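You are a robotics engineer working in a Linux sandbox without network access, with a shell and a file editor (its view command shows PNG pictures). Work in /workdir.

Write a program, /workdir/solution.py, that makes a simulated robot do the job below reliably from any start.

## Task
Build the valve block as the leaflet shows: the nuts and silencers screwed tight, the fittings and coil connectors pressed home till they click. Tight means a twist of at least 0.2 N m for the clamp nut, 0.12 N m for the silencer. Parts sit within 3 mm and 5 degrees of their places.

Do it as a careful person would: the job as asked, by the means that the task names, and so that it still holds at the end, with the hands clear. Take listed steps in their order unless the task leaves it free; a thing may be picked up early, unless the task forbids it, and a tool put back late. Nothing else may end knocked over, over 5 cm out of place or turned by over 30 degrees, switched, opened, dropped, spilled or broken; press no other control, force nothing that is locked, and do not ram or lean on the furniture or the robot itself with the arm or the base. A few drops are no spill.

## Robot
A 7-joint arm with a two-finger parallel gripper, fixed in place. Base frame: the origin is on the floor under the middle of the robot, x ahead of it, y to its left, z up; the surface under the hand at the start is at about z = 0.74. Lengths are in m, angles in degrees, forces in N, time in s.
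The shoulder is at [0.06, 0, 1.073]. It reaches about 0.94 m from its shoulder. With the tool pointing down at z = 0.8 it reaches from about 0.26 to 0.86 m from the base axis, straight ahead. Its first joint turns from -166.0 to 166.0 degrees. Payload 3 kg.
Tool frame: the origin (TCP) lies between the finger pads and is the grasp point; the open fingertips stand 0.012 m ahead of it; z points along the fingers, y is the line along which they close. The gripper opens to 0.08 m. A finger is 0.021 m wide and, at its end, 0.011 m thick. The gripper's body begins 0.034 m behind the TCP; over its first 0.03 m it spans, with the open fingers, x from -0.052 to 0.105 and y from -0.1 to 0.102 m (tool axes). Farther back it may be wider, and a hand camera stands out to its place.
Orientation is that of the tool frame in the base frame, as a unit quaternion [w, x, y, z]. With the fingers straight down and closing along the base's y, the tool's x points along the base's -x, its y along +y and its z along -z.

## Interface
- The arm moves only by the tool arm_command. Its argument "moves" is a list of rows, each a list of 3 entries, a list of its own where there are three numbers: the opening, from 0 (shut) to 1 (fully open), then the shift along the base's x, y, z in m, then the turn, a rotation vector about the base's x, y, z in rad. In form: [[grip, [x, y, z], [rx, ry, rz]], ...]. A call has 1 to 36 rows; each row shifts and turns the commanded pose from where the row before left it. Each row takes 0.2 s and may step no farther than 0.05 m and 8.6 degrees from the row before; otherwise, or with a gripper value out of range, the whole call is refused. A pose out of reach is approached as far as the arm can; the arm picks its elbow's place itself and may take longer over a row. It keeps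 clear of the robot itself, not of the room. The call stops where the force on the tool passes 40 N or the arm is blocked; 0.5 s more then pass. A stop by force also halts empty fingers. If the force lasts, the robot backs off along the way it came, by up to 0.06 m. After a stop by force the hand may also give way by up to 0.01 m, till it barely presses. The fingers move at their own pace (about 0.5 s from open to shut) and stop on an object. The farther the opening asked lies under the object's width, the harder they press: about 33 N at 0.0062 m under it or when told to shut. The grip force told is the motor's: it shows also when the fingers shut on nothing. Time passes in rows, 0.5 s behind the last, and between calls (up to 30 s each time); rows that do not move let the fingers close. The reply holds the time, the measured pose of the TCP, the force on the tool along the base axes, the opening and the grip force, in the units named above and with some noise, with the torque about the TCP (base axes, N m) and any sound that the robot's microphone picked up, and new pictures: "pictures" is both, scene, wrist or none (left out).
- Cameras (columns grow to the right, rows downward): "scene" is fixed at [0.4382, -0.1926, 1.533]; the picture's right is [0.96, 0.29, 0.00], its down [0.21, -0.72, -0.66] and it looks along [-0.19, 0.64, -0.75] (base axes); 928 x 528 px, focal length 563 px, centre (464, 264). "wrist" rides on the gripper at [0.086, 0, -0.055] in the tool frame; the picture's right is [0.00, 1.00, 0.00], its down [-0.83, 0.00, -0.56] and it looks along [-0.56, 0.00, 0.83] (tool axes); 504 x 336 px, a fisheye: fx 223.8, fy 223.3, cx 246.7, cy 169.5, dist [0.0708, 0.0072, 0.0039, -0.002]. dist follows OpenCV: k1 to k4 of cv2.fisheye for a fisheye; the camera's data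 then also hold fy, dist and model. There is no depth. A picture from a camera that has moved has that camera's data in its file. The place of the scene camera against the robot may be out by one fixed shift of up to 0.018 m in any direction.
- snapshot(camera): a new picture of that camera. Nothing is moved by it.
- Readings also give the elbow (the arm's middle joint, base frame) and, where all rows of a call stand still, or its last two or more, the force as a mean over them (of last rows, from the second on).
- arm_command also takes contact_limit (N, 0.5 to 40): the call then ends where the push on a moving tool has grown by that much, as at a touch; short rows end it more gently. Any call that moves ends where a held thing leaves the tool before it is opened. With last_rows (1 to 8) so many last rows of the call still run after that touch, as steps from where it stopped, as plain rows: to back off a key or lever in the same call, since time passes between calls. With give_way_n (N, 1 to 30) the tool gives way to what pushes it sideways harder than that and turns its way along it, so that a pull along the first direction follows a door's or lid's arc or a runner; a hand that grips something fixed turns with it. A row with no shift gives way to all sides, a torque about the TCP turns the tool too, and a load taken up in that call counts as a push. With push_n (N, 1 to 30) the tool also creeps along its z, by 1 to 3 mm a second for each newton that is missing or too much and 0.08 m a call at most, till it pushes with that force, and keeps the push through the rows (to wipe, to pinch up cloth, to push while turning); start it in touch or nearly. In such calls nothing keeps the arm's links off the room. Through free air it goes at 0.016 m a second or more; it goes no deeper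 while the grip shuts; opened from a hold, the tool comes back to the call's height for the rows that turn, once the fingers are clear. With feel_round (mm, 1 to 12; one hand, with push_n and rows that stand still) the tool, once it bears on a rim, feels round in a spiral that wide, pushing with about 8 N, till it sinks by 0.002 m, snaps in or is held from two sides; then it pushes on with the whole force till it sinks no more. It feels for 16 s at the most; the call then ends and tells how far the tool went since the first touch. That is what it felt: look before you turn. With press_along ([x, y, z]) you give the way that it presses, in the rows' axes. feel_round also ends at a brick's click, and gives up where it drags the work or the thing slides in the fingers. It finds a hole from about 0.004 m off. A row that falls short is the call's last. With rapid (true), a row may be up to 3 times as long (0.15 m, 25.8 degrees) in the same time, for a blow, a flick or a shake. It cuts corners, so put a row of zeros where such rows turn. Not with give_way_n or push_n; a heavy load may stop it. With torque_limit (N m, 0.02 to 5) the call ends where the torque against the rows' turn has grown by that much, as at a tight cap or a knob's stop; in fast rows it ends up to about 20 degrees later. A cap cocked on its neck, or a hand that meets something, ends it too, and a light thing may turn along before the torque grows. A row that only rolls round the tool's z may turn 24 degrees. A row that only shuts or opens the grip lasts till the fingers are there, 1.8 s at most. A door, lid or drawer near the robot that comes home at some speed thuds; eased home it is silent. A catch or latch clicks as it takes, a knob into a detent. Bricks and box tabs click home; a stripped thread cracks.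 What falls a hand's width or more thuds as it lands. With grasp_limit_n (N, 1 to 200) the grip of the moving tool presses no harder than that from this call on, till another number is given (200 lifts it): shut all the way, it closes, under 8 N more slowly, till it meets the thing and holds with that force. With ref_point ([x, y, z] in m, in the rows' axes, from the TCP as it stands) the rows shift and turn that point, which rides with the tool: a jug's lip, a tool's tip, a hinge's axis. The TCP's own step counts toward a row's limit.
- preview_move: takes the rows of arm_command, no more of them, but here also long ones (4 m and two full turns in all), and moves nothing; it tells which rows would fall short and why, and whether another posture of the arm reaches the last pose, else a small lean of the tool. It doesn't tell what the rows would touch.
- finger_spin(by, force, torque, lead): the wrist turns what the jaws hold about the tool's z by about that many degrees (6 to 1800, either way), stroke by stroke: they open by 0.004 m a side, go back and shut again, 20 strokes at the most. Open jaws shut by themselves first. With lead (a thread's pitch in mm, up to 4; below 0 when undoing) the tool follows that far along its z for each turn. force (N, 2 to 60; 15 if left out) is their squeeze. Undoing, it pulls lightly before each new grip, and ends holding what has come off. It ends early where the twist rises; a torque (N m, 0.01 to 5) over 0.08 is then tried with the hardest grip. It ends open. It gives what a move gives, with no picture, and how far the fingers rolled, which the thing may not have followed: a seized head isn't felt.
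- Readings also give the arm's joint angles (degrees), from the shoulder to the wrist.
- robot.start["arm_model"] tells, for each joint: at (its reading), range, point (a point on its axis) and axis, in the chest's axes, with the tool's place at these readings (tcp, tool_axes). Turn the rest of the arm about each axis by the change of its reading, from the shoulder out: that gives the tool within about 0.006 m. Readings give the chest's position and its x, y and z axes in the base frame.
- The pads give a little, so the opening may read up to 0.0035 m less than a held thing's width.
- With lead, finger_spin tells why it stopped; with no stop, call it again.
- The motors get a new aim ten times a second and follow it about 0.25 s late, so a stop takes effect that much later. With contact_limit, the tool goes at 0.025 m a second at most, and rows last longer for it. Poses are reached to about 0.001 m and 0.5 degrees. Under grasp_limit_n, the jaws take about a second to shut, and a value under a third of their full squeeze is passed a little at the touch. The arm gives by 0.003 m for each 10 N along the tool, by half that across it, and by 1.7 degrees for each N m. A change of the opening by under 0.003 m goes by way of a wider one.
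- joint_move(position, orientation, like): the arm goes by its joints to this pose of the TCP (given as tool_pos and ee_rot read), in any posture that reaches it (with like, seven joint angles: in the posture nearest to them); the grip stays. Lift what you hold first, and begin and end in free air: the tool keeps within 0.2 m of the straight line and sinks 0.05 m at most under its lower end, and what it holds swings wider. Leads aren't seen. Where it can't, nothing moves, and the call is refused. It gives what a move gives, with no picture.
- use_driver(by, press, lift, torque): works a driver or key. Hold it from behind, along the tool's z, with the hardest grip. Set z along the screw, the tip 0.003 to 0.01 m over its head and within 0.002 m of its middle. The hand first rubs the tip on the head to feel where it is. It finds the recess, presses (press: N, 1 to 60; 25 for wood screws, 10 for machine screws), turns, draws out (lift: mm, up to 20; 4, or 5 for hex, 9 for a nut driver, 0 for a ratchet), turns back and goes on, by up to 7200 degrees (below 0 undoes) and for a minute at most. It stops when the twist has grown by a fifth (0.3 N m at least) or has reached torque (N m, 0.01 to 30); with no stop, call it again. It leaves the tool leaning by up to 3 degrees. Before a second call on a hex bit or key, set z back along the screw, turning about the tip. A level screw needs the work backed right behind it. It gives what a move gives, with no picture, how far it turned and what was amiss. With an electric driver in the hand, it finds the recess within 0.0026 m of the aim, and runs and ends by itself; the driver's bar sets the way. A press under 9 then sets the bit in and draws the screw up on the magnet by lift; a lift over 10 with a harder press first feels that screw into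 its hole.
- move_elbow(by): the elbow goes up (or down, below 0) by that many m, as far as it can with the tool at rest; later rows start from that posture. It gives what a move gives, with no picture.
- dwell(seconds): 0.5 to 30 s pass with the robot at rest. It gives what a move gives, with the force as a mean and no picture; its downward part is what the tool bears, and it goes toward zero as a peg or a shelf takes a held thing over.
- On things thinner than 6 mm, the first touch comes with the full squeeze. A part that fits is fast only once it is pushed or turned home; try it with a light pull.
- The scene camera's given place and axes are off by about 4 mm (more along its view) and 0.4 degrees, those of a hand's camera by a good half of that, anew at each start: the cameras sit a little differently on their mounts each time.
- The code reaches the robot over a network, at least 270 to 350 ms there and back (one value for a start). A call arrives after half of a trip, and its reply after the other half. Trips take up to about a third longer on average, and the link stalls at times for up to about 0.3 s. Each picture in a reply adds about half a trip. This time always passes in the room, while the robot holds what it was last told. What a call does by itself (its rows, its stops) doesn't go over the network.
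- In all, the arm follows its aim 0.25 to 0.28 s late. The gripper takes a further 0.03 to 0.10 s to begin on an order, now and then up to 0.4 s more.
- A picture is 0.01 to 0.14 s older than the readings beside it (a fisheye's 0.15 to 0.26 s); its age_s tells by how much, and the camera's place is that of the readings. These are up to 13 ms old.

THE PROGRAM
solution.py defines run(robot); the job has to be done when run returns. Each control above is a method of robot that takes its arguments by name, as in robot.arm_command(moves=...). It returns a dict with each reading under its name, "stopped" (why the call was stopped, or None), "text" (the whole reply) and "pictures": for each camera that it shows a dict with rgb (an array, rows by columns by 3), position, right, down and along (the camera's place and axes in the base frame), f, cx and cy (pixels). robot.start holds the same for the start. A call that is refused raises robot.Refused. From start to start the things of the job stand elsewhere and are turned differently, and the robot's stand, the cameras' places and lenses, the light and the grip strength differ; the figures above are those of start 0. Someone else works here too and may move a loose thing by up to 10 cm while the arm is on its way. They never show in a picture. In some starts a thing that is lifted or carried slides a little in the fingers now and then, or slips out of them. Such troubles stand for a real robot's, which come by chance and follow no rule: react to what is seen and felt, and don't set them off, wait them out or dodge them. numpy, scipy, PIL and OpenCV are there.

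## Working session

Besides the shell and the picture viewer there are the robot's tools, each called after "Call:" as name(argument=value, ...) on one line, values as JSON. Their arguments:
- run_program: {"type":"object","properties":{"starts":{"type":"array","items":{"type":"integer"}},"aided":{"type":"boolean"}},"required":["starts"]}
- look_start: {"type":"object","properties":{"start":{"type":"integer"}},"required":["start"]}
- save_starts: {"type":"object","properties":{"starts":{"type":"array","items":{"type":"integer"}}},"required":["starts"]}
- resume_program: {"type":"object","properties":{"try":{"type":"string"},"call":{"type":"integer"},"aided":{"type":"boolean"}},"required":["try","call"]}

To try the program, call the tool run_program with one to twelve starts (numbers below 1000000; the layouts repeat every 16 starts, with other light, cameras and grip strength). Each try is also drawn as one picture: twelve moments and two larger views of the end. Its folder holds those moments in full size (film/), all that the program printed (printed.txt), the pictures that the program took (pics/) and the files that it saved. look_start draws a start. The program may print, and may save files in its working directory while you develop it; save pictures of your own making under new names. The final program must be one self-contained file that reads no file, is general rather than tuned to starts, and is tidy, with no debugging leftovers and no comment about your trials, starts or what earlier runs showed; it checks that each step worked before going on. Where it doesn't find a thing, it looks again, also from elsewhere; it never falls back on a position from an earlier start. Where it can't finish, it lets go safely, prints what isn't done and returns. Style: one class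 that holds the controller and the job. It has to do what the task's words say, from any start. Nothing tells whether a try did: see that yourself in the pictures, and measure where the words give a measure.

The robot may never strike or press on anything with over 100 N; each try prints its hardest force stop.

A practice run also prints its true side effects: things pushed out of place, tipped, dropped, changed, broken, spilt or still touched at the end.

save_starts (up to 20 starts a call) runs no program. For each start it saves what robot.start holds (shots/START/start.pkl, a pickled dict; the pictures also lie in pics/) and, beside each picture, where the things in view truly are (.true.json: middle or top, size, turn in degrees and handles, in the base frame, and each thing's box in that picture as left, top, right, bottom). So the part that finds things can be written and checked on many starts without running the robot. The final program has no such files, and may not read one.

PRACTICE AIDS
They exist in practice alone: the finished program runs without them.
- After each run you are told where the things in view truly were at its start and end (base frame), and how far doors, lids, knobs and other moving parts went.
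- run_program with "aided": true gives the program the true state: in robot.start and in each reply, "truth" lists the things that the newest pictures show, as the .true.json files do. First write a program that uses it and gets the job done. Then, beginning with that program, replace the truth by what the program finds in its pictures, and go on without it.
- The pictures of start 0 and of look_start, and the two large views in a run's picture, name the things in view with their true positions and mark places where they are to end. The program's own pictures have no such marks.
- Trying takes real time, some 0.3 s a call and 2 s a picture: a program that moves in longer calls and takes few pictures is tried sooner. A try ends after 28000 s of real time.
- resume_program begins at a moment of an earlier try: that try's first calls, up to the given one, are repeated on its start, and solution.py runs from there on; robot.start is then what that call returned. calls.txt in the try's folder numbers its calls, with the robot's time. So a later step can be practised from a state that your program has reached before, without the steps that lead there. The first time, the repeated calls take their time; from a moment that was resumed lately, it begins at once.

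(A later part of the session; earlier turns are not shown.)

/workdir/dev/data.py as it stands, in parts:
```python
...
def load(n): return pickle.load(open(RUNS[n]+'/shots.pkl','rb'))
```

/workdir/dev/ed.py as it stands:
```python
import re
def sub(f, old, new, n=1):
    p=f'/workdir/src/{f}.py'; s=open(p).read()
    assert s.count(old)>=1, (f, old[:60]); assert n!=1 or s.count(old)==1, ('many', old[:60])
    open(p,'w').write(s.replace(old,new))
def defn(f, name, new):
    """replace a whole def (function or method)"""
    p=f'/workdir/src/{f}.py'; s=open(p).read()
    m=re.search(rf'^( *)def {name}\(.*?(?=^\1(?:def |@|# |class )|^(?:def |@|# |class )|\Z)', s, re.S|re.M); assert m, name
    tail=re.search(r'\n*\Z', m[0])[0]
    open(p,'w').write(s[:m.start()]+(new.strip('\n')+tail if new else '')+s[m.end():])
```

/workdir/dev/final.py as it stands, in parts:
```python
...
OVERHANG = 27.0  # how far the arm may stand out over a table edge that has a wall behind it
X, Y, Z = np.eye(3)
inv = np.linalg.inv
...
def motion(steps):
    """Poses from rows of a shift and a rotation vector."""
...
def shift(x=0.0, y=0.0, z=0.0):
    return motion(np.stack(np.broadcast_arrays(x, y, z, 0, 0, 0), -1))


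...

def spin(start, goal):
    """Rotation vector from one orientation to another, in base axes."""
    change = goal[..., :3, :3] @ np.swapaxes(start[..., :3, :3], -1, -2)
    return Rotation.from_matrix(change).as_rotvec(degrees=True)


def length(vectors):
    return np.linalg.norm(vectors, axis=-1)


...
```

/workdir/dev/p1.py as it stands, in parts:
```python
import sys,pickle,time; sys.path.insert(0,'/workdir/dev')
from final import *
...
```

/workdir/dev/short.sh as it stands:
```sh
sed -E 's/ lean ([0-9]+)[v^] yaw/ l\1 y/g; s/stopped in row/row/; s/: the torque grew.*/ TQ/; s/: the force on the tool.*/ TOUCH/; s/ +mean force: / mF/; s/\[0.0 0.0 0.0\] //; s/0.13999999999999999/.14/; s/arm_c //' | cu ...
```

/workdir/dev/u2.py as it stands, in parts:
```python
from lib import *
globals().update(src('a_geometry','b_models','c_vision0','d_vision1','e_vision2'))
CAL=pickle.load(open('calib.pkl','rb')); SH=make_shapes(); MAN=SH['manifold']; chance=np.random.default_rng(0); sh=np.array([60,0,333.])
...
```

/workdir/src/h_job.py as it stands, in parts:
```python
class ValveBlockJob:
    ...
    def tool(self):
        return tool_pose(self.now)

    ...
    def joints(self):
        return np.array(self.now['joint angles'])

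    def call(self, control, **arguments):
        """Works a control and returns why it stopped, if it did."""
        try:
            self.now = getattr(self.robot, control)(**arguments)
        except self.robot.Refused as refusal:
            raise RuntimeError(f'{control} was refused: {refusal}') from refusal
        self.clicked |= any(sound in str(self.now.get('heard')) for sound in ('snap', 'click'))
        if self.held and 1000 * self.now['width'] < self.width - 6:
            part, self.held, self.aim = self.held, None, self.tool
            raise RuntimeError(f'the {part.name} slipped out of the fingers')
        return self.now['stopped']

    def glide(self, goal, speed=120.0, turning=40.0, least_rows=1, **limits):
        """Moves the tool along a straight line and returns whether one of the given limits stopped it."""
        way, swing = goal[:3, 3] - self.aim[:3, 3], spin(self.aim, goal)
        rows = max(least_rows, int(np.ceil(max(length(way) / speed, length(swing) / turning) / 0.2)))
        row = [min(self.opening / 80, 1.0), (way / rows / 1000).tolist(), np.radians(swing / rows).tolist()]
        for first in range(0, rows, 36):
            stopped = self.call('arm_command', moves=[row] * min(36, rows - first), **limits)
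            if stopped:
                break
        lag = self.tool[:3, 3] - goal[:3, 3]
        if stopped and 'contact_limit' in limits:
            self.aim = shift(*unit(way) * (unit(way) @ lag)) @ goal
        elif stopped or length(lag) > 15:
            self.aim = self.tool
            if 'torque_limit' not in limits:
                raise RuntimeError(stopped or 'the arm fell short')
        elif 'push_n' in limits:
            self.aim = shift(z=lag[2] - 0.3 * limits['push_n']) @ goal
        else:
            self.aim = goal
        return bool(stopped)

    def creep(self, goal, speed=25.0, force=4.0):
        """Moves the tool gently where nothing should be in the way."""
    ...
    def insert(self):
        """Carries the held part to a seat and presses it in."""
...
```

```bash
cd /workdir; for r in 018_start2 018_start4 018_start0; do echo "== $r"; awk '/>move plan/{name=$3" "$4} />press_home/{p=1; print name} p&&/#|MISHAP|<press/{print} /<press_home|MISHAP/{p=0}' runs/$r/log.txt | sh dev/short.sh 150 | sed -E 's/ mF\[[^]]*\]//; s/ Tz[-0-9.]+//; s/ r0 g0//' | head -90; done
```

```text
== 018_start2
silencer cost
   #42 89s 4x [-0.4 -0.2 -10.7] conta=4 -> [120.9 -29.9 61.3] l2 y -240.0 F[0.1 0.4 -0.5] w23.5 g42  
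   #43 91s 7x [0.0 0.0 -13.0] conta=4 -> [121.7 -29.3 52.8] l1 y -240.0 F[3.0 0.2 0.4] w23.5 g42 STOP row 6 TOUCH
   #44 93s 5x push_=4 -> [121.7 -29.3 52.8] l2 y -240.0 F[1.5 -0.1 3.6] w23.5 g42
  <press_home True cpu 0.0
silencer cost
   #149 251s 4x [-0.2 -0.2 -10.9] r1 g0 conta=4 -> [-122.5 -28.6 58.9] l1 y -164.8 F[-0.3 -0.9 -1.1] w23.3 g42  
   #150 253s 7x [0.0 0.0 -13.0] conta=4 -> [-122.5 -29.2 52.4] l1 y -164.8 F[-0.5 0.4 -1.0] w23.3 g42 STOP row 6 TOUCH
   #151 255s 5x push_=4 -> [-122.5 -29.2 52.4] l1 y -164.8 F[-3.1 -1.1 2.9] w23.3 g42
  <press_home True cpu 0.0
fitting cost
   #253 412s 4x [-0.3 0.6 -11.8] conta=4 -> [-52.7 -34.6 60.8] l0 y -224.9 F[0.3 -0.4 -0.1] w12.4 g42  
   #254 413s 8x [0.0 0.0 -15.0] conta=4 -> [-54.2 -33.5 55.0] l0 y -224.9 F[-0.9 0.1 0.1] w12.4 g42 STOP row 5 TOUCH
   #255 415s 5x push_=10 -> [-54.3 -34.2 47.3] l0 y -225.0 F[-4.8 -0.3 9.7] w12.7 g42 | heard: snap
  <press_home True cpu 0.0
fitting cost
   #275 446s 4x [0.2 0.5 -10.4] r1 g0 conta=4 -> [54.2 -32.9 59.5] l0 y -269.9 F[-0.1 -0.2 -0.6] w12.6 g42  
   #276 447s 8x [0.0 0.0 -15.0] conta=4 -> [54.6 -32.3 55.8] l0 y -269.9 F[0.3 -0.4 0.6] w12.6 g42 STOP row 4 TOUCH
   #277 449s 5x push_=10 -> [54.6 -33.0 51.7] l0 y 90.0 F[-3.2 -2.8 0.6] w12.6 g42
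   #278 452s 5x push_=10 feel_=3 -> [54.4 -34.0 47.0] l0 y 90.0 F[-0.9 -0.4 1.4] w12.6 g42 STOP row 5: it sank and bears again, or mF[-2
   MISHAP row 5: it sank and bears again, or is held from two sides; the commanded pose is now the measured one
fitting cost
  #296 487s 4x [-0.6 -0.7 -10.3] r1 g0 conta=4 -> [54.6 -33.4 59.7] l0 y -270.0 F[0.4 0.3 -0.3] w12.6 g42  
  #297 490s 8x [0.0 0.0 -15.0] conta=4 -> [54.3 -33.9 47.0] l0 y -269.9 F[1.0 0.5 -3.1] w12.6 g42 STOP row 8 TOUCH
  #298 492s 5x push_=10 -> [54.3 -33.9 47.0] l0 y -269.9 F[-2.1 1.0 7.2] w12.6 g42
 <press_home True cpu 0.0
fitting cost
   #318 521s 4x [-0.2 -0.2 -10.7] conta=4 -> [-16.5 -33.9 60.3] l1 y -225.3 F[0.1 -0.3 0.6] w13.0 g42  
   #319 523s 8x [0.0 0.0 -15.0] conta=4 -> [-17.7 -34.2 47.8] l1 y -225.2 F[-1.2 1.2 -0.5] w13.0 g42 STOP row 8 TOUCH
   #320 525s 5x push_=10 -> [-17.7 -34.2 47.8] l1 y -225.2 F[-3.0 -2.2 10.5] w13.0 g42
  <press_home True cpu 0.0
red valve
   #340 555s 4x [-0.4 0.2 -11.3] conta=4 -> [54.3 33.7 82.8] l0 y -179.6 F[0.4 -0.3 -0.9] w20.3 g42  
   #341 557s 7x [0.0 0.0 -14.0] conta=4 -> [54.2 33.0 71.9] l0 y -179.6 F[0.3 -0.7 0.3] w20.3 g42 STOP row 7 TOUCH
   #342 559s 5x push_=12 -> [54.2 33.2 71.8] l0 y -179.6 F[-3.6 -1.7 10.7] w20.3 g42
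  <press_home True cpu 0.0
blue valve
   #363 593s 4x [0.0 -0.5 -11.6] r1 g0 conta=4 -> [-53.5 34.1 81.9] l1 y -179.4 F[0.1 0.3 -1.8] w20.6 g42  
   #364 595s 7x [0.0 0.0 -14.0] conta=4 -> [-53.6 33.9 72.3] l1 y -179.4 F[-0.3 -1.6 0.4] w20.6 g42 STOP row 7 TOUCH
   #365 597s 5x push_=12 -> [-53.7 33.9 72.2] l1 y -179.4 F[-2.9 -3.2 10.0] w20.6 g42
  <press_home True cpu 0.0
green valve
   #385 627s 4x [-0.3 0.9 -11.3] r1 g0 conta=4 -> [-15.6 33.6 86.0] l10 y -180.3 F[0.5 -0.2 -1.7] w20.5 g42  
   #386 629s 7x [0.0 0.0 -14.0] conta=4 -> [-15.3 33.8 79.4] l10 y -180.3 F[-0.6 0.0 -1.0] w20.5 g42 STOP row 5 TOUCH
   #387 631s 5x push_=12 -> [-15.1 33.7 74.5] l10 y -180.0 F[-3.0 -2.0 10.3] w20.5 g42
  <press_home True cpu 0.0
blanking block
   #426 692s 4x [0.0 0.2 -10.7] conta=4 -> [17.6 16.6 63.6] l0 y -180.2 F[0.0 0.8 -0.5] w55.2 g41  
   #427 694s 7x [0.0 0.0 -14.0] conta=4 -> [17.4 16.9 52.9] l0 y -180.2 F[0.0 -0.2 0.1] w55.2 g42 STOP row 7 TOUCH
   #428 696s 5x push_=12 -> [17.4 16.9 52.8] l0 y -180.2 F[-2.2 -5.1 11.2] w55.2 g42
  <press_home True cpu 0.0
clamp bar
   #478 783s 4x [-0.1 -0.0 -11.1] conta=4 -> [16.4 10.4 99.4] l1 y -179.8 F[-0.4 0.0 -1.2] w15.0 g42  
   #479 787s 15x [0.0 0.0 -29.0] conta=4 -> [16.2 10.3 72.8] l0 y -179.8 F[0.0 -0.2 1.3] w15.0 g42 STOP row 15 TOUCH
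   #480 789s 5x push_=10 -> [16.2 10.4 72.7] l0 y -179.9 F[-2.7 -1.3 7.8] w15.0 g42
  <press_home True cpu 0.0
nut cost
   #500 819s 4x [0.0 -0.2 -10.5] conta=4 -> [-94.4 9.0 99.8] l0 y -209.9 F[0.1 -0.3 0.8] w27.0 g42  
   #501 821s 10x [0.0 0.0 -20.0] conta=4 -> [-94.9 8.8 88.2] l0 y -209.9 F[-0.6 -0.2 0.9] w27.0 g42 STOP row 8 TOUCH
   #502 823s 5x push_=4 -> [-94.9 8.8 88.2] l0 y -209.9 F[-1.2 -0.3 3.3] w27.0 g42
  <press_home True cpu 0.0
nut cost
   #2296 3149s 4x [0.0 0.4 -11.3] conta=4 -> [98.8 7.9 103.2] l11 y -224.9 F[0.4 -0.5 -0.1] w26.7 g42  
   #2297 3151s 10x [0.0 0.0 -20.0] conta=4 -> [97.9 7.8 91.9] l11 y -224.9 F[-0.7 0.0 1.0] w26.7 g42 STOP row 7 TOUCH
   #2298 3153s 5x push_=4 -> [97.9 7.8 91.8] l11 y -225.1 F[-0.9 -3.5 3.7] w26.7 g42
  <press_home True cpu 0.0
connector cost
   #4500 6000s 4x [-0.4 0.4 -11.9] r3 g0 conta=4 -> [-55.5 34.5 98.1] l2 y -179.9 F[0.4 -0.7 -0.3] w21.3 g42  
   #4501 6001s 7x [0.0 0.0 -13.0] conta=4 -> [-55.4 34.1 96.3] l2 y -179.8 F[-0.8 -0.9 0.7] w21.3 g42 STOP row 4 TOUCH
   #4502 6003s 5x push_=10 -> [-54.3 33.1 90.0] l2 y -179.8 F[-1.2 -5.7 10.7] w21.3 g42 | heard: snap
  <press_home True cpu 0.0
connector cost
   #4522 6032s 4x [-0.3 0.1 -11.1] r1 g0 conta=4 -> [55.2 34.4 100.8] l1 y 89.9 F[0.4 -0.4 -0.1] w21.0 g42  
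   #4523 6034s 7x [0.0 0.0 -13.0] conta=4 -> [54.7 33.4 90.7] l1 y 89.8 F[-0.6 -0.2 -1.3] w21.0 g41 STOP row 7 TOUCH
   #4524 6036s 5x push_=10 -> [54.8 33.4 90.7] l1 y 89.9 F[-3.6 0.5 9.4] w21.0 g42
  <press_home True cpu 0.0
connector cost
   #4545 6068s 4x [-0.7 -0.1 -11.0] r1 g0 conta=4 -> [-18.6 32.6 99.7] l1 y -180.8 F[0.1 -0.2 0.0] w21.1 g42  
   #4546 6069s 7x [0.0 0.0 -13.0] conta=4 -> [-18.6 33.5 96.1] l1 y -180.8 F[-0.2 0.0 1.2] w21.1 g42 STOP row 4 TOUCH
   #4547 6071s 5x push_=10 -> [-18.4 32.8 90.6] l0 y -180.8 F[-1.1 -4.1 8.4] w21.1 g42 | heard: snap
  <press_home True cpu 0.0
== 018_start4
silencer cost
   #42 91s 4x [0.2 0.5 -11.5] r1 g0 conta=4 -> [122.1 -30.3 60.6] l1 y -240.2 F[0.3 0.7 -0.8] w23.8 g20  
   #43 93s 7x [0.0 0.0 -13.0] conta=4 -> [122.1 -29.8 53.1] l1 y -240.3 F[0.2 0.2 -0.2] w23.8 g20 STOP row 6 TOUCH
   #44 95s 5x push_=4 -> [122.1 -29.8 53.1] l1 y -240.2 F[-0.6 -0.2 3.5] w23.8 g20
  <press_home True cpu 0.0
silencer cost
   #232 360s 4x [-0.0 0.5 -11.2] r2 g0 conta=4 -> [-121.6 -30.1 59.1] l1 y -165.0 F[-0.1 0.0 0.2] w23.6 g20  
   #233 362s 7x [0.0 0.0 -13.0] conta=4 -> [-121.6 -29.6 52.9] l1 y -165.0 F[0.5 1.1 0.4] w23.6 g20 STOP row 5 TOUCH
   #234 364s 5x push_=4 -> [-121.6 -29.6 52.9] l1 y -165.0 F[0.1 -0.5 1.8] w23.6 g20
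  <press_home True cpu 0.0
fitting cost
   #323 507s 4x [-0.2 -0.0 -10.8] conta=4 -> [-54.2 -34.4 60.5] l1 y -209.7 F[0.1 0.3 -0.2] w13.2 g20  
   #324 509s 8x [0.0 0.0 -15.0] conta=4 -> [-53.7 -34.3 55.1] l1 y -209.8 F[0.0 -0.8 0.2] w13.2 g20 STOP row 4 TOUCH
   #325 511s 5x push_=10 -> [-53.8 -34.1 47.6] l1 y -209.7 F[-2.3 -3.6 10.5] w13.2 g20 | heard: snap
  <press_home True cpu 0.0
fitting cost
   #345 542s 4x [0.3 0.1 -11.2] r2 g0 conta=4 -> [-17.7 -33.9 60.2] l1 y -224.9 F[0.0 -0.2 -0.6] w13.0 g20  
   #346 544s 8x [0.0 0.0 -15.0] conta=4 -> [-18.0 -34.0 47.6] l1 y -224.8 F[0.1 -0.5 0.4] w13.0 g20 STOP row 8 TOUCH
   #347 546s 5x push_=10 -> [-18.0 -34.0 47.6] l1 y -224.8 F[-2.2 -3.6 11.1] w13.0 g20
  <press_home True cpu 0.0
fitting cost
   #367 576s 4x [0.8 0.6 -11.0] r1 g0 conta=4 -> [53.7 -33.9 60.6] l1 y -255.0 F[-0.2 -0.2 -0.5] w12.7 g20  
   #368 577s 8x [0.0 0.0 -15.0] conta=4 -> [53.9 -33.4 55.1] l1 y -255.0 F[-0.8 0.2 -0.1] w12.7 g20 STOP row 5 TOUCH
   #369 579s 5x push_=10 -> [53.7 -34.0 47.3] l1 y -255.2 F[-4.3 -3.2 10.1] w12.7 g20 | heard: snap
  <press_home True cpu 0.0
red valve
   #389 611s 4x [-0.0 0.4 -11.2] r1 g0 conta=4 -> [53.4 32.9 82.7] l1 y -179.6 F[0.1 0.4 -1.5] w21.1 g19  
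   #390 613s 7x [0.0 0.0 -14.0] conta=4 -> [53.8 33.7 72.1] l1 y -179.6 F[-0.7 -0.1 0.1] w21.1 g20 STOP row 7 TOUCH
   #391 615s 5x push_=12 -> [53.8 34.2 72.0] l1 y -179.6 F[-2.7 -3.0 9.5] w21.1 g21
  <press_home True cpu 0.0
green valve
   #412 648s 4x [0.5 0.2 -10.4] conta=4 -> [-18.8 33.5 83.3] l0 y -0.1 F[-0.9 0.5 -1.1] w20.9 g20  
   #413 650s 7x [0.0 0.0 -14.0] conta=4 -> [-18.4 33.5 71.8] l0 y -0.1 F[0.0 -0.1 0.0] w20.9 g20 STOP row 7 TOUCH
   #414 652s 5x push_=12 -> [-18.5 33.5 71.7] l0 y -0.1 F[-2.0 -2.5 9.8] w20.9 g20
  <press_home True cpu 0.0
blanking block
   #434 686s 4x [-0.7 0.3 -11.7] conta=4 -> [17.3 15.9 63.5] l0 y -179.6 F[0.1 0.5 -1.6] w55.4 g20  
   #435 688s 7x [0.0 0.0 -14.0] conta=4 -> [18.0 15.9 52.7] l0 y -179.6 F[-0.7 -1.0 0.2] w55.4 g20 STOP row 7 TOUCH
   #436 690s 5x push_=12 -> [18.0 16.0 52.6] l0 y -179.6 F[-2.3 -2.5 10.3] w55.4 g20
  <press_home True cpu 0.0
blue valve
   #477 752s 4x [-0.3 0.1 -11.4] conta=4 -> [-53.2 33.5 83.3] l0 y -180.1 F[-0.4 -0.7 -0.6] w21.1 g20  
   #478 754s 7x [0.0 0.0 -14.0] conta=4 -> [-53.2 33.2 72.0] l0 y -180.2 F[-0.2 0.4 0.3] w21.1 g20 STOP row 7 TOUCH
   #479 756s 5x push_=12 -> [-53.4 33.4 71.9] l0 y -180.2 F[-3.1 -3.8 11.6] w21.1 g20
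  <press_home True cpu 0.0
clamp bar
   #552 896s 4x [1.9 -2.1 -11.1] conta=4 -> [15.2 10.0 101.2] l1 y -179.8 F[0.0 0.3 -0.3] w15.4 g20  
   #553 898s 15x [0.0 0.0 -29.0] conta=4 -> [14.5 10.0 96.9] l1 y -179.9 F[-2.3 2.4 -2.0] w15.4 g20 STOP row 5 TOUCH
   #554 899s 5x push_=10 -> [14.5 10.0 84.0] l1 y -179.9 F[-2.4 2.6 -0.1] w15.4 g20
   #555 909s 5x push_=10 feel_=3 -> [13.1 9.1 73.5] l0 y -179.8 F[-1.1 -0.9 0.8] w15.4 g20 STOP row 5: it sank and bears again, or mF[-0.
   MISHAP row 5: it sank and bears again, or is held from two sides; the commanded pose is now the measured one
== 018_start0
silencer cost
   #43 92s 4x [0.3 -0.1 -10.7] r1 g0 conta=4 -> [-120.4 -28.2 59.4] l1 y -165.0 F[0.0 0.2 -0.3] w23.0 g33  
   #44 94s 7x [0.0 0.0 -13.0] conta=4 -> [-121.6 -28.2 52.3] l1 y -165.0 F[0.2 3.4 -5.1] w23.8 g33 STOP row 5 TOUCH
   #45 96s 5x push_=4 -> [-121.4 -27.9 52.2] l1 y -165.0 F[1.4 -1.1 2.1] w23.8 g33
  <press_home True cpu 0.0
silencer cost
   #130 236s 4x [-0.1 0.4 -11.3] conta=4 -> [120.0 -29.1 59.7] l1 y -225.1 F[0.1 0.9 -0.5] w23.2 g32  
   #131 238s 7x [0.0 0.0 -13.0] conta=4 -> [121.1 -28.9 55.0] l1 y -225.1 F[0.4 -0.3 -0.5] w23.2 g33 STOP row 4 TOUCH
   #132 239s 5x push_=4 -> [121.5 -29.1 52.4] l1 y -225.1 F[0.2 -3.5 2.7] w23.2 g33
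  <press_home True cpu 0.0
fitting cost
   #291 485s 4x [-0.3 -0.3 -10.5] conta=4 -> [-53.1 -34.0 62.0] l0 y -195.1 F[-0.2 -0.9 0.5] w12.6 g33  
   #292 487s 8x [0.0 0.0 -15.0] conta=4 -> [-53.2 -34.2 55.6] l0 y -195.0 F[-0.8 -0.5 0.1] w12.6 g33 STOP row 5 TOUCH
   #293 489s 5x push_=10 -> [-53.4 -34.3 48.0] l0 y -195.0 F[-2.2 -0.9 8.8] w12.6 g33 | heard: snap
  <press_home True cpu 0.0
fitting cost
   #324 566s 4x [0.0 0.2 -11.2] r1 g0 conta=4 -> [-16.3 -34.5 59.4] l0 y -195.0 F[0.5 0.5 -0.4] w12.8 g33  
   #325 569s 8x [0.0 0.0 -15.0] conta=4 -> [-17.3 -34.1 47.4] l1 y -194.9 F[-0.5 0.9 -4.3] w12.8 g33 STOP row 8 TOUCH
   #326 571s 5x push_=10 -> [-17.3 -34.1 47.4] l0 y -194.9 F[-1.9 -2.6 12.2] w12.8 g33
  <press_home True cpu 0.0
fitting cost
   #346 602s 4x [0.8 -0.7 -10.7] conta=4 -> [55.3 -33.3 60.7] l1 y -179.9 F[-0.6 0.0 -0.5] w13.1 g33  
   #347 604s 8x [0.0 0.0 -15.0] conta=4 -> [55.1 -33.5 56.1] l1 y -179.9 F[-0.8 0.0 1.1] w13.1 g33 STOP row 4 TOUCH
   #348 606s 5x push_=10 -> [54.5 -33.9 48.4] l1 y -179.7 F[-3.0 1.0 3.0] w13.1 g33
    #349 608s dwell  secon=1 -> [54.5 -33.8 48.4] l1 y -179.7 F[-3.1 1.5 2.8] w13.1 g33
    #350 609s 3x [0.0 0.0 2.6]  -> [54.7 -34.1 49.3] l1 y -179.9 F[-3.7 2.3 -0.8] w13.1 g33  
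    #351 611s dwell  secon=1 -> [54.7 -34.1 49.5] l1 y -179.9 F[-3.2 3.7 -0.8] w13.1 g33
    #352 612s 2x [0.0 0.0 -1.8]  -> [54.1 -33.9 47.5] l1 y -179.9 F[-5.9 3.7 0.7] w13.1 g33  heard: snap
  <press_home False cpu 0.0
fitting cost
   #355 616s 4x [-0.2 -0.7 -10.8] r1 g0 conta=4 -> [55.7 -34.8 62.4] l1 y -180.0 F[0.0 0.3 -1.0] w13.1 g33  
   #356 618s 8x [0.0 0.0 -15.0] conta=4 -> [55.3 -34.3 55.6] l1 y -179.9 F[0.2 0.9 0.5] w13.1 g33 STOP row 6 TOUCH
   #357 620s 5x push_=10 -> [54.9 -34.1 48.6] l1 y -180.0 F[-1.1 2.9 1.4] w13.1 g32
    #358 622s dwell  secon=1 -> [55.0 -34.1 48.6] l1 y -180.0 F[-2.3 2.5 1.8] w13.1 g33
    #359 623s 3x [0.0 0.0 2.3]  -> [55.3 -34.0 50.7] l1 y -179.9 F[-1.0 3.8 -1.3] w13.1 g33  
    #360 625s dwell  secon=1 -> [55.3 -34.0 50.8] l1 y -179.9 F[-1.4 3.9 -1.1] w13.1 g33
    #361 626s 2x [0.0 0.0 -1.8]  -> [55.2 -34.1 49.3] l1 y -179.9 F[-0.9 2.9 0.9] w13.1 g33  
  <press_home False cpu 0.0
fitting cost
   #364 630s 4x [0.1 0.6 -10.8] r2 g0 conta=4 -> [56.0 -34.8 63.1] l2 y -179.9 F[-0.3 -0.1 -0.5] w13.1 g33  
   #365 633s 8x [0.0 0.0 -15.0] conta=4 -> [54.8 -33.4 55.8] l2 y -179.9 F[-0.5 0.3 1.0] w13.1 g33 STOP row 6 TOUCH
   #366 634s 5x push_=10 -> [54.7 -33.7 48.7] l1 y -179.9 F[-4.1 1.6 3.0] w13.1 g33
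    #367 636s dwell  secon=1 -> [54.7 -33.7 48.6] l1 y -179.9 F[-4.2 2.9 2.5] w13.1 g34
    #368 638s 3x [0.0 0.0 2.5]  -> [54.5 -33.7 49.5] l1 y -179.8 F[-1.6 1.4 -0.2] w13.1 g33  
    #369 640s dwell  secon=1 -> [54.5 -33.6 49.9] l1 y -179.8 F[-3.6 1.4 -0.6] w13.1 g33
    #370 641s 2x [0.0 0.0 -1.8]  -> [54.3 -33.6 48.7] l1 y -179.8 F[-3.7 2.0 2.4] w13.1 g33  
  <press_home False cpu 0.0
fitting cost
   #407 709s 4x [0.5 0.1 -11.2] r1 g0 conta=4 -> [54.8 -33.6 59.6] l1 y -180.0 F[0.0 0.0 -0.9] w12.9 g33  
   #408 710s 8x [0.0 0.0 -15.0] conta=4 -> [54.0 -34.0 54.7] l1 y -180.0 F[-0.9 0.4 0.3] w12.9 g33 STOP row 5 TOUCH
   #409 712s 5x push_=10 -> [53.9 -34.1 47.1] l1 y -179.9 F[-5.6 0.6 9.1] w12.9 g34 | heard: snap
  <press_home True cpu 0.0
green valve
   #429 745s 4x [-0.3 -0.0 -10.4] conta=4 -> [-18.5 33.8 83.9] l0 y -179.5 F[-0.3 0.0 -1.8] w21.0 g33  
   #430 748s 7x [0.0 0.0 -14.0] conta=4 -> [-18.1 33.6 72.1] l0 y -179.5 F[-1.2 0.3 0.2] w21.0 g33 STOP row 7 TOUCH
   #431 749s 5x push_=12 -> [-18.1 33.6 72.1] l0 y -179.5 F[-1.1 -4.5 11.0] w21.0 g33
  <press_home True cpu 0.0
red valve
   #451 783s 4x [0.2 -0.1 -11.1] r1 g0 conta=4 -> [53.6 34.2 83.3] l0 y 0.2 F[0.5 0.6 -1.8] w20.7 g33  
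   #452 785s 7x [0.0 0.0 -14.0] conta=4 -> [53.8 34.4 72.3] l1 y 0.3 F[-0.4 -0.5 0.0] w20.7 g33 STOP row 7 TOUCH
   #453 787s 5x push_=12 -> [53.7 34.3 72.3] l0 y 0.3 F[-1.9 -2.5 11.4] w20.7 g33
  <press_home True cpu 0.0
blanking block
   #474 822s 4x [0.1 -0.8 -10.9] conta=4 -> [18.2 16.5 64.5] l1 y -180.3 F[0.3 -0.7 -0.9] w55.6 g33  
   #475 824s 7x [0.0 0.0 -14.0] conta=4 -> [18.6 16.6 57.9] l0 y -180.3 F[0.4 0.3 0.5] w55.6 g33 STOP row 5 TOUCH
   #476 826s 5x push_=12 -> [18.8 16.6 52.9] l0 y -180.4 F[-0.9 -2.1 11.0] w55.6 g33
  <press_home True cpu 0.0
blue valve
   #515 890s 4x [-0.1 -0.7 -10.8] r1 g0 conta=4 -> [-52.8 33.7 82.7] l1 y -180.9 F[-1.1 0.2 -1.9] w20.6 g33  
   #516 892s 7x [0.0 0.0 -14.0] conta=4 -> [-53.1 33.6 71.5] l1 y -180.9 F[0.0 1.5 -0.4] w20.6 g34 STOP row 7 TOUCH
   #517 894s 5x push_=12 -> [-53.2 33.9 71.3] l1 y -180.9 F[-1.5 -4.1 13.1] w20.6 g33
  <press_home True cpu 0.0
clamp bar
   #567 983s 4x [0.6 -0.1 -11.4] conta=4 -> [15.8 10.8 101.0] l0 y -179.9 F[-0.3 0.4 -1.3] w15.1 g33  
   #568 985s 15x [0.0 0.0 -29.0] conta=4 -> [16.2 10.6 96.0] l0 y -180.0 F[1.1 -0.5 -1.0] w15.1 g34 STOP row 4 TOUCH
   #569 987s 5x push_=10 -> [16.5 10.4 78.3] l0 y -179.9 F[-0.8 0.1 -0.4] w15.1 g33
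   MISHAP the arm fell short
clamp bar
  #587 1019s 4x [-0.1 -0.1 -11.0] conta=4 -> [16.5 10.3 100.7] l1 y -179.9 F[0.4 0.2 -0.3] w15.1 g33  
  #588 1023s 15x [0.0 0.0 -29.0] conta=4 -> [16.5 10.6 74.2] l1 y -179.9 F[0.2 -1.0 -0.7] w15.1 g33 STOP row 15 TOUCH
  #589 1025s 5x push_=10 -> [16.4 10.8 74.1] l0 y -179.9 F[0.2 -2.0 9.5] w15.1 g33
 <press_home True cpu 0.0
nut cost
   #609 1055s 4x [3.0 -3.1 -10.4] r1 g0 conta=4 -> [-94.0 9.6 99.8] l1 y -180.0 F[1.0 0.4 -0.3] w27.0 g33  
   #610 1056s 10x [0.0 0.0 -20.0] conta=4 -> [-94.6 10.2 95.2] l1 y -180.0 F[-0.3 -0.3 -0.4] w27.0 g33 STOP row 4 TOUCH
   #611 1058s 5x push_=4 -> [-94.6 10.4 95.1] l1 y -180.0 F[0.6 -0.9 5.9] w27.0 g33
   #612 1066s 5x push_=4 feel_=3 -> [-99.3 9.9 87.6] l1 y -180.0 F[0.1 -0.2 0.8] w27.0 g33 STOP row 5: it sank and bears again, or mF[-1
   MISHAP row 5: it sank and bears again, or is held from two sides; the commanded pose is now the measured one
nut cost
  #630 1096s 4x [0.8 -1.7 -9.6] conta=4 -> [-93.3 10.0 100.7] l3 y -195.0 F[-0.2 0.6 -0.7] w27.0 g33  
```

```bash
cd /workdir/dev; cat > /tmp/edit1.py <<'EOF'
import sys; sys.path.insert(0,'/workdir/dev')
from ed import *
sub('a_geometry', '''def spin(start, goal):''', '''def stepped(pose, way, swing):
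    """A pose shifted, and turned about its own origin, in base axes."""
    return shift(*pose[:3, 3] + way) @ motion(np.r_[0, 0, 0, swing]) @ shift(*-pose[:3, 3]) @ pose


def spin(start, goal):''')
sub('h_job', '''        self.clicked |= any(sound in str(self.now.get('heard')) for sound in ('snap', 'click'))
''', '''        heard = str(self.now.get('heard'))
        self.clicked = (self.clicked or 'snap' in heard or 'click' in heard) and 'pop' not in heard
''')
defn('h_job', 'glide', '''
    def glide(self, goal, speed=120.0, turning=40.0, least_rows=1, **limits):
        """Moves the tool along a straight line and returns whether one of the given limits stopped it."""
        way, swing = goal[:3, 3] - self.aim[:3, 3], spin(self.aim, goal)
        rows = max(least_rows, int(np.ceil(max(length(way) / speed, length(swing) / turning) / 0.2)))
        row = [min(self.opening / 80, 1.0), (way / rows / 1000).tolist(), np.radians(swing / rows).tolist()]
        for first in range(0, rows, 36):
            stopped = self.call('arm_command', moves=[row] * min(36, rows - first), **limits)
            if stopped:
                break
        lag = self.tool[:3, 3] - goal[:3, 3]
        if 'push_n' in limits:
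            self.aim = self.tool if stopped else shift(z=lag[2] - GIVE * self.now['force'][2]) @ goal
        elif stopped and 'contact_limit' in limits:
            share = 1 + way @ lag / (way @ way + 1e-6)
            self.aim = stepped(self.aim, share * way, np.clip(share, 0, 1) * swing)
        elif stopped or length(lag) > 15:
            self.aim = self.tool
            raise RuntimeError(stopped or 'the arm fell short')
        else:
            self.aim = goal
        return bool(stopped)
''')
sub('a_geometry', "X, Y, Z = np.eye(3)", "GIVE = 0.3  # how far the arm yields to a newton along the tool\nX, Y, Z = np.eye(3)")
defn('h_job', 'twist', '''
    def push(self, force, **feeling):
        """Presses down till the force is borne or a click is heard."""
        for _ in range(4):
            stopped = self.glide(self.aim, least_rows=6, push_n=force, press_along=[0, 0, -1], **feeling)
            if stopped or self.clicked or self.now['force'][2] > 0.6 * force:
                return

    def roll(self, degrees, way=np.zeros(3), pace=23, **limits):
        """Rolls the tool about its own axis, by the pace in each row, and returns how far it got."""
        rows, before = int(np.ceil(abs(degrees) / pace)), self.joints[6]
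        swing = self.aim[:3, 2] * degrees
        row = [self.opening / 80, (way / rows / 1000).tolist(), np.radians(swing / rows).tolist()]
        if self.call('arm_command', moves=[row] * rows, **limits):
            self.aim = self.tool
            if not limits:
                raise RuntimeError(self.now['stopped'])
            return self.joints[6] - before
        self.aim = stepped(self.aim, way, swing)
        if 'push_n' in limits:
            self.aim[2, 3] = self.tool[2, 3] - GIVE * limits['push_n']
        return degrees
''')
EOF
grep -n "joint angles" ../runs/018_start2/calls.txt | head -2; python3 - <<'EOF'
import pickle,numpy as np
for r in '018_start0','018_start2':
    s=pickle.load(open(f'/workdir/runs/{r}/start.pkl','rb'))
    m=s['arm_model']; print(np.round(m['axis'][6],2), np.round(m['range'],0).tolist(), m['tool_axes'])
EOF
cat p1.py; cat u5.py | head -50
```

```text
[-0.  0. -1.] [[-164.0, 164.0], [-99.0, 99.0], [-164.0, 164.0], [6.0, 174.0], [-164.0, 164.0], [-33.0, 179.0], [-209.0, 119.0]] [[-1.0, 0.0001, 0.0004], [0.0001, 1.0, 0.0], [-0.0004, 0.0, -1.0]]
[-0. -0. -1.] [[-164.0, 164.0], [-99.0, 99.0], [-164.0, 164.0], [6.0, 174.0], [-164.0, 164.0], [-33.0, 179.0], [-209.0, 119.0]] [[-1.0, 0.0, 0.0002], [0.0, 1.0, -0.0001], [-0.0002, -0.0001, -1.0]]
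import sys,pickle,time; sys.path.insert(0,'/workdir/dev')
from final import *
import final
W={**pickle.load(open('w0.pkl','rb')),**pickle.load(open('w1.pkl','rb'))}
SH=make_shapes(); final.make_shapes=lambda:SH
class Sim(ValveBlockJob):
    def where(s,P): return (inv(s.manifold.pose)@P)[:3,3].round().astype(int).tolist()
    def glide(s,goal,*a,**k): s.aim=goal; s.now=dict(s.now,**{'joint angles':solve(s.arm,goal[None],s.joints)[0][0]}); return False
    def swing(s,goal,j): s.aim=goal; s.now=dict(s.now,**{'joint angles':j}); s.log.append(f'^{goal[2,3]:.0f}')
    tool=property(lambda s:s.aim if hasattr(s,'aim') else tool_pose(s.now))
    def look(s): return None
    def refit(s,*a): return True
    def refit_held(s,v): pass
    def check_seated(s,*a): pass
    def inspect(s,part,tool,opening): s.go(tool, max(100 - tool[2, 3], 60), opening)
    def grip(s,o): s.opening=o; s.now=dict(s.now,width=(o or s.width)/1000)
    def press_home(s,t): s.log.append(f'put l{np.degrees(np.arccos(-t[2,2].clip(-1,1))):.0f} r{room(s.ground(),t[None],releasing_hand(s.width))[0]}'); return True
    def pick(s,p):
        t=p.start@p.grasp; s.log.append(f'\n  {p.part.name} {s.where(p.start)} c{p.cost:.1f} w{p.width:.0f}+{p.opening-p.width:.0f} l{np.degrees(np.arccos(-t[2,2].clip(-1,1))):.0f} r{room(s.ground(p.part),t[None],hand_points(round(p.width),round(p.opening)))[0]}'+('' if p.seats else ' PARK')+f' q{postures(s.arm,s.ground(),t[None])[0][0][2:6].round()}'); s.worst.append((round(p.cost),p.part.name,'' if p.seats else 'PARK')); super().pick(p)
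    def park(s): part=s.held; super().park(); s.log.append(f'parked {s.where(part.pose)} {part.pose[2,2]:.1f}')
    def screw(s,seat):
        st,span=s.screwing_arc(seat,seat.part.kind.widths[0]); s.go(st,30); s.glide(st@turn(Z,span*0)); s.log.append(f'span {span}'); seat.done=True
for n in eval(sys.argv[1]):
    j=Sim(Record(start=pickle.load(open(f'../shots/{n}/start.pkl','rb')))); j.table,th=W[n]; j.log=[]; j.worst=[]; t0=time.time()
    for nm,P,q in th:
        t=[t for t in j.things if t.name==nm and t.pose is None][0]
        if P[2,2]<-.9 and nm=='fitting': P=shift(*P[:2,3])
        if nm=='clamp bar' and P[2,2]<.5: P=shift(*P[:2,3],0)@level_axes(P)
        t.pose=P
    g=j.table.pose@down(0,115,215,90); j.swing(g,postures(j.arm,j.ground(),g[None])[0][0])
    try:
        for k in range(60):
            if all(s.done for s in j.seats): break
            j.advance()
    except RuntimeError as e: j.log.append(f'FAIL {e}'); j.worst.append((99,str(e)))
    print(n,f'{time.time()-t0:.0f}s',*(j.log if len(sys.argv)>2 else [[w for w in j.worst if w[0]>7],'maxz',max(int(x[1:]) for x in j.log[2:] if x[0]=='^')]),flush=True)
from u2 import *
W={**pickle.load(open('w0.pkl','rb')),**pickle.load(open('w1.pkl','rb'))}
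NAME={'clamp nut':'nut','push-in fitting':'fitting','coil connector':'connector','solenoid valve':'valve'}
def crop(v,shp,P,r=44,sc=3.6,draw=True):
    L=inv(v.pose)@P; c=project(v,apply(L,shp.middle)); x,y=int(c.real)-r,int(c.imag)-r
    im=cv2.warpAffine(v.image.astype(np.uint8)[:,:,::-1].copy(),np.array([[sc,0,-x*sc],[0,sc,-y*sc]],float),(int(2*r*sc),)*2,flags=cv2.INTER_CUBIC)
    e=edge_points(shp.solids,1); ok=edges_in_sight(shp.solids,e,inv(L)[:3,3])
    for q in (project(v,apply(L,e.points[ok]))-x-1j*y)*sc+.5+.5j:
        if draw and 0<=q.real<im.shape[1] and 0<=q.imag<im.shape[0]: im[int(q.imag),int(q.real)]=(0,255,0)
    return im
if __name__=='__main__':
  ims=[]
  for n,want in ((15,'held push'),(2,'held push'),(5,'held push'),(8,'held push'),(0,'H push'),(13,'H push'),(4,'held clamp nut'),(10,'held clamp nut'),(14,'held sil'),(15,'held sil'),(8,'held coil'),(2,'held coil')):
    S=load(n); M,mount=CAL[n]; T,th=W[n]; s=[s for s in S if s['tag'].startswith(want)][0]
    tool=low(s['tool']); nm=s['tag'].split(' ',1)[1]; nm=NAME.get(nm,nm)
    t=min([t for t in th if nm in t[0]],key=lambda t:length(apply(t[1],SH[t[0]].middle)[:2]-tool[:2,3])); shp=SH[t[0]]; v=look(s,T,mount); P=t[1]
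    if want[0]=='h':
        P=shift(z=30)@t[1]; L=inv(tool)@P; P=tool@shift(y=-apply(L,shp.middle*[0,0,1])[1])@L
    k=(44,3.6) if want[0]=='h' else (22,7.2)
    ims+=[crop(v,shp,P,*k,draw=False),crop(v,shp,P,*k)]
  sheet(ims,6)
```

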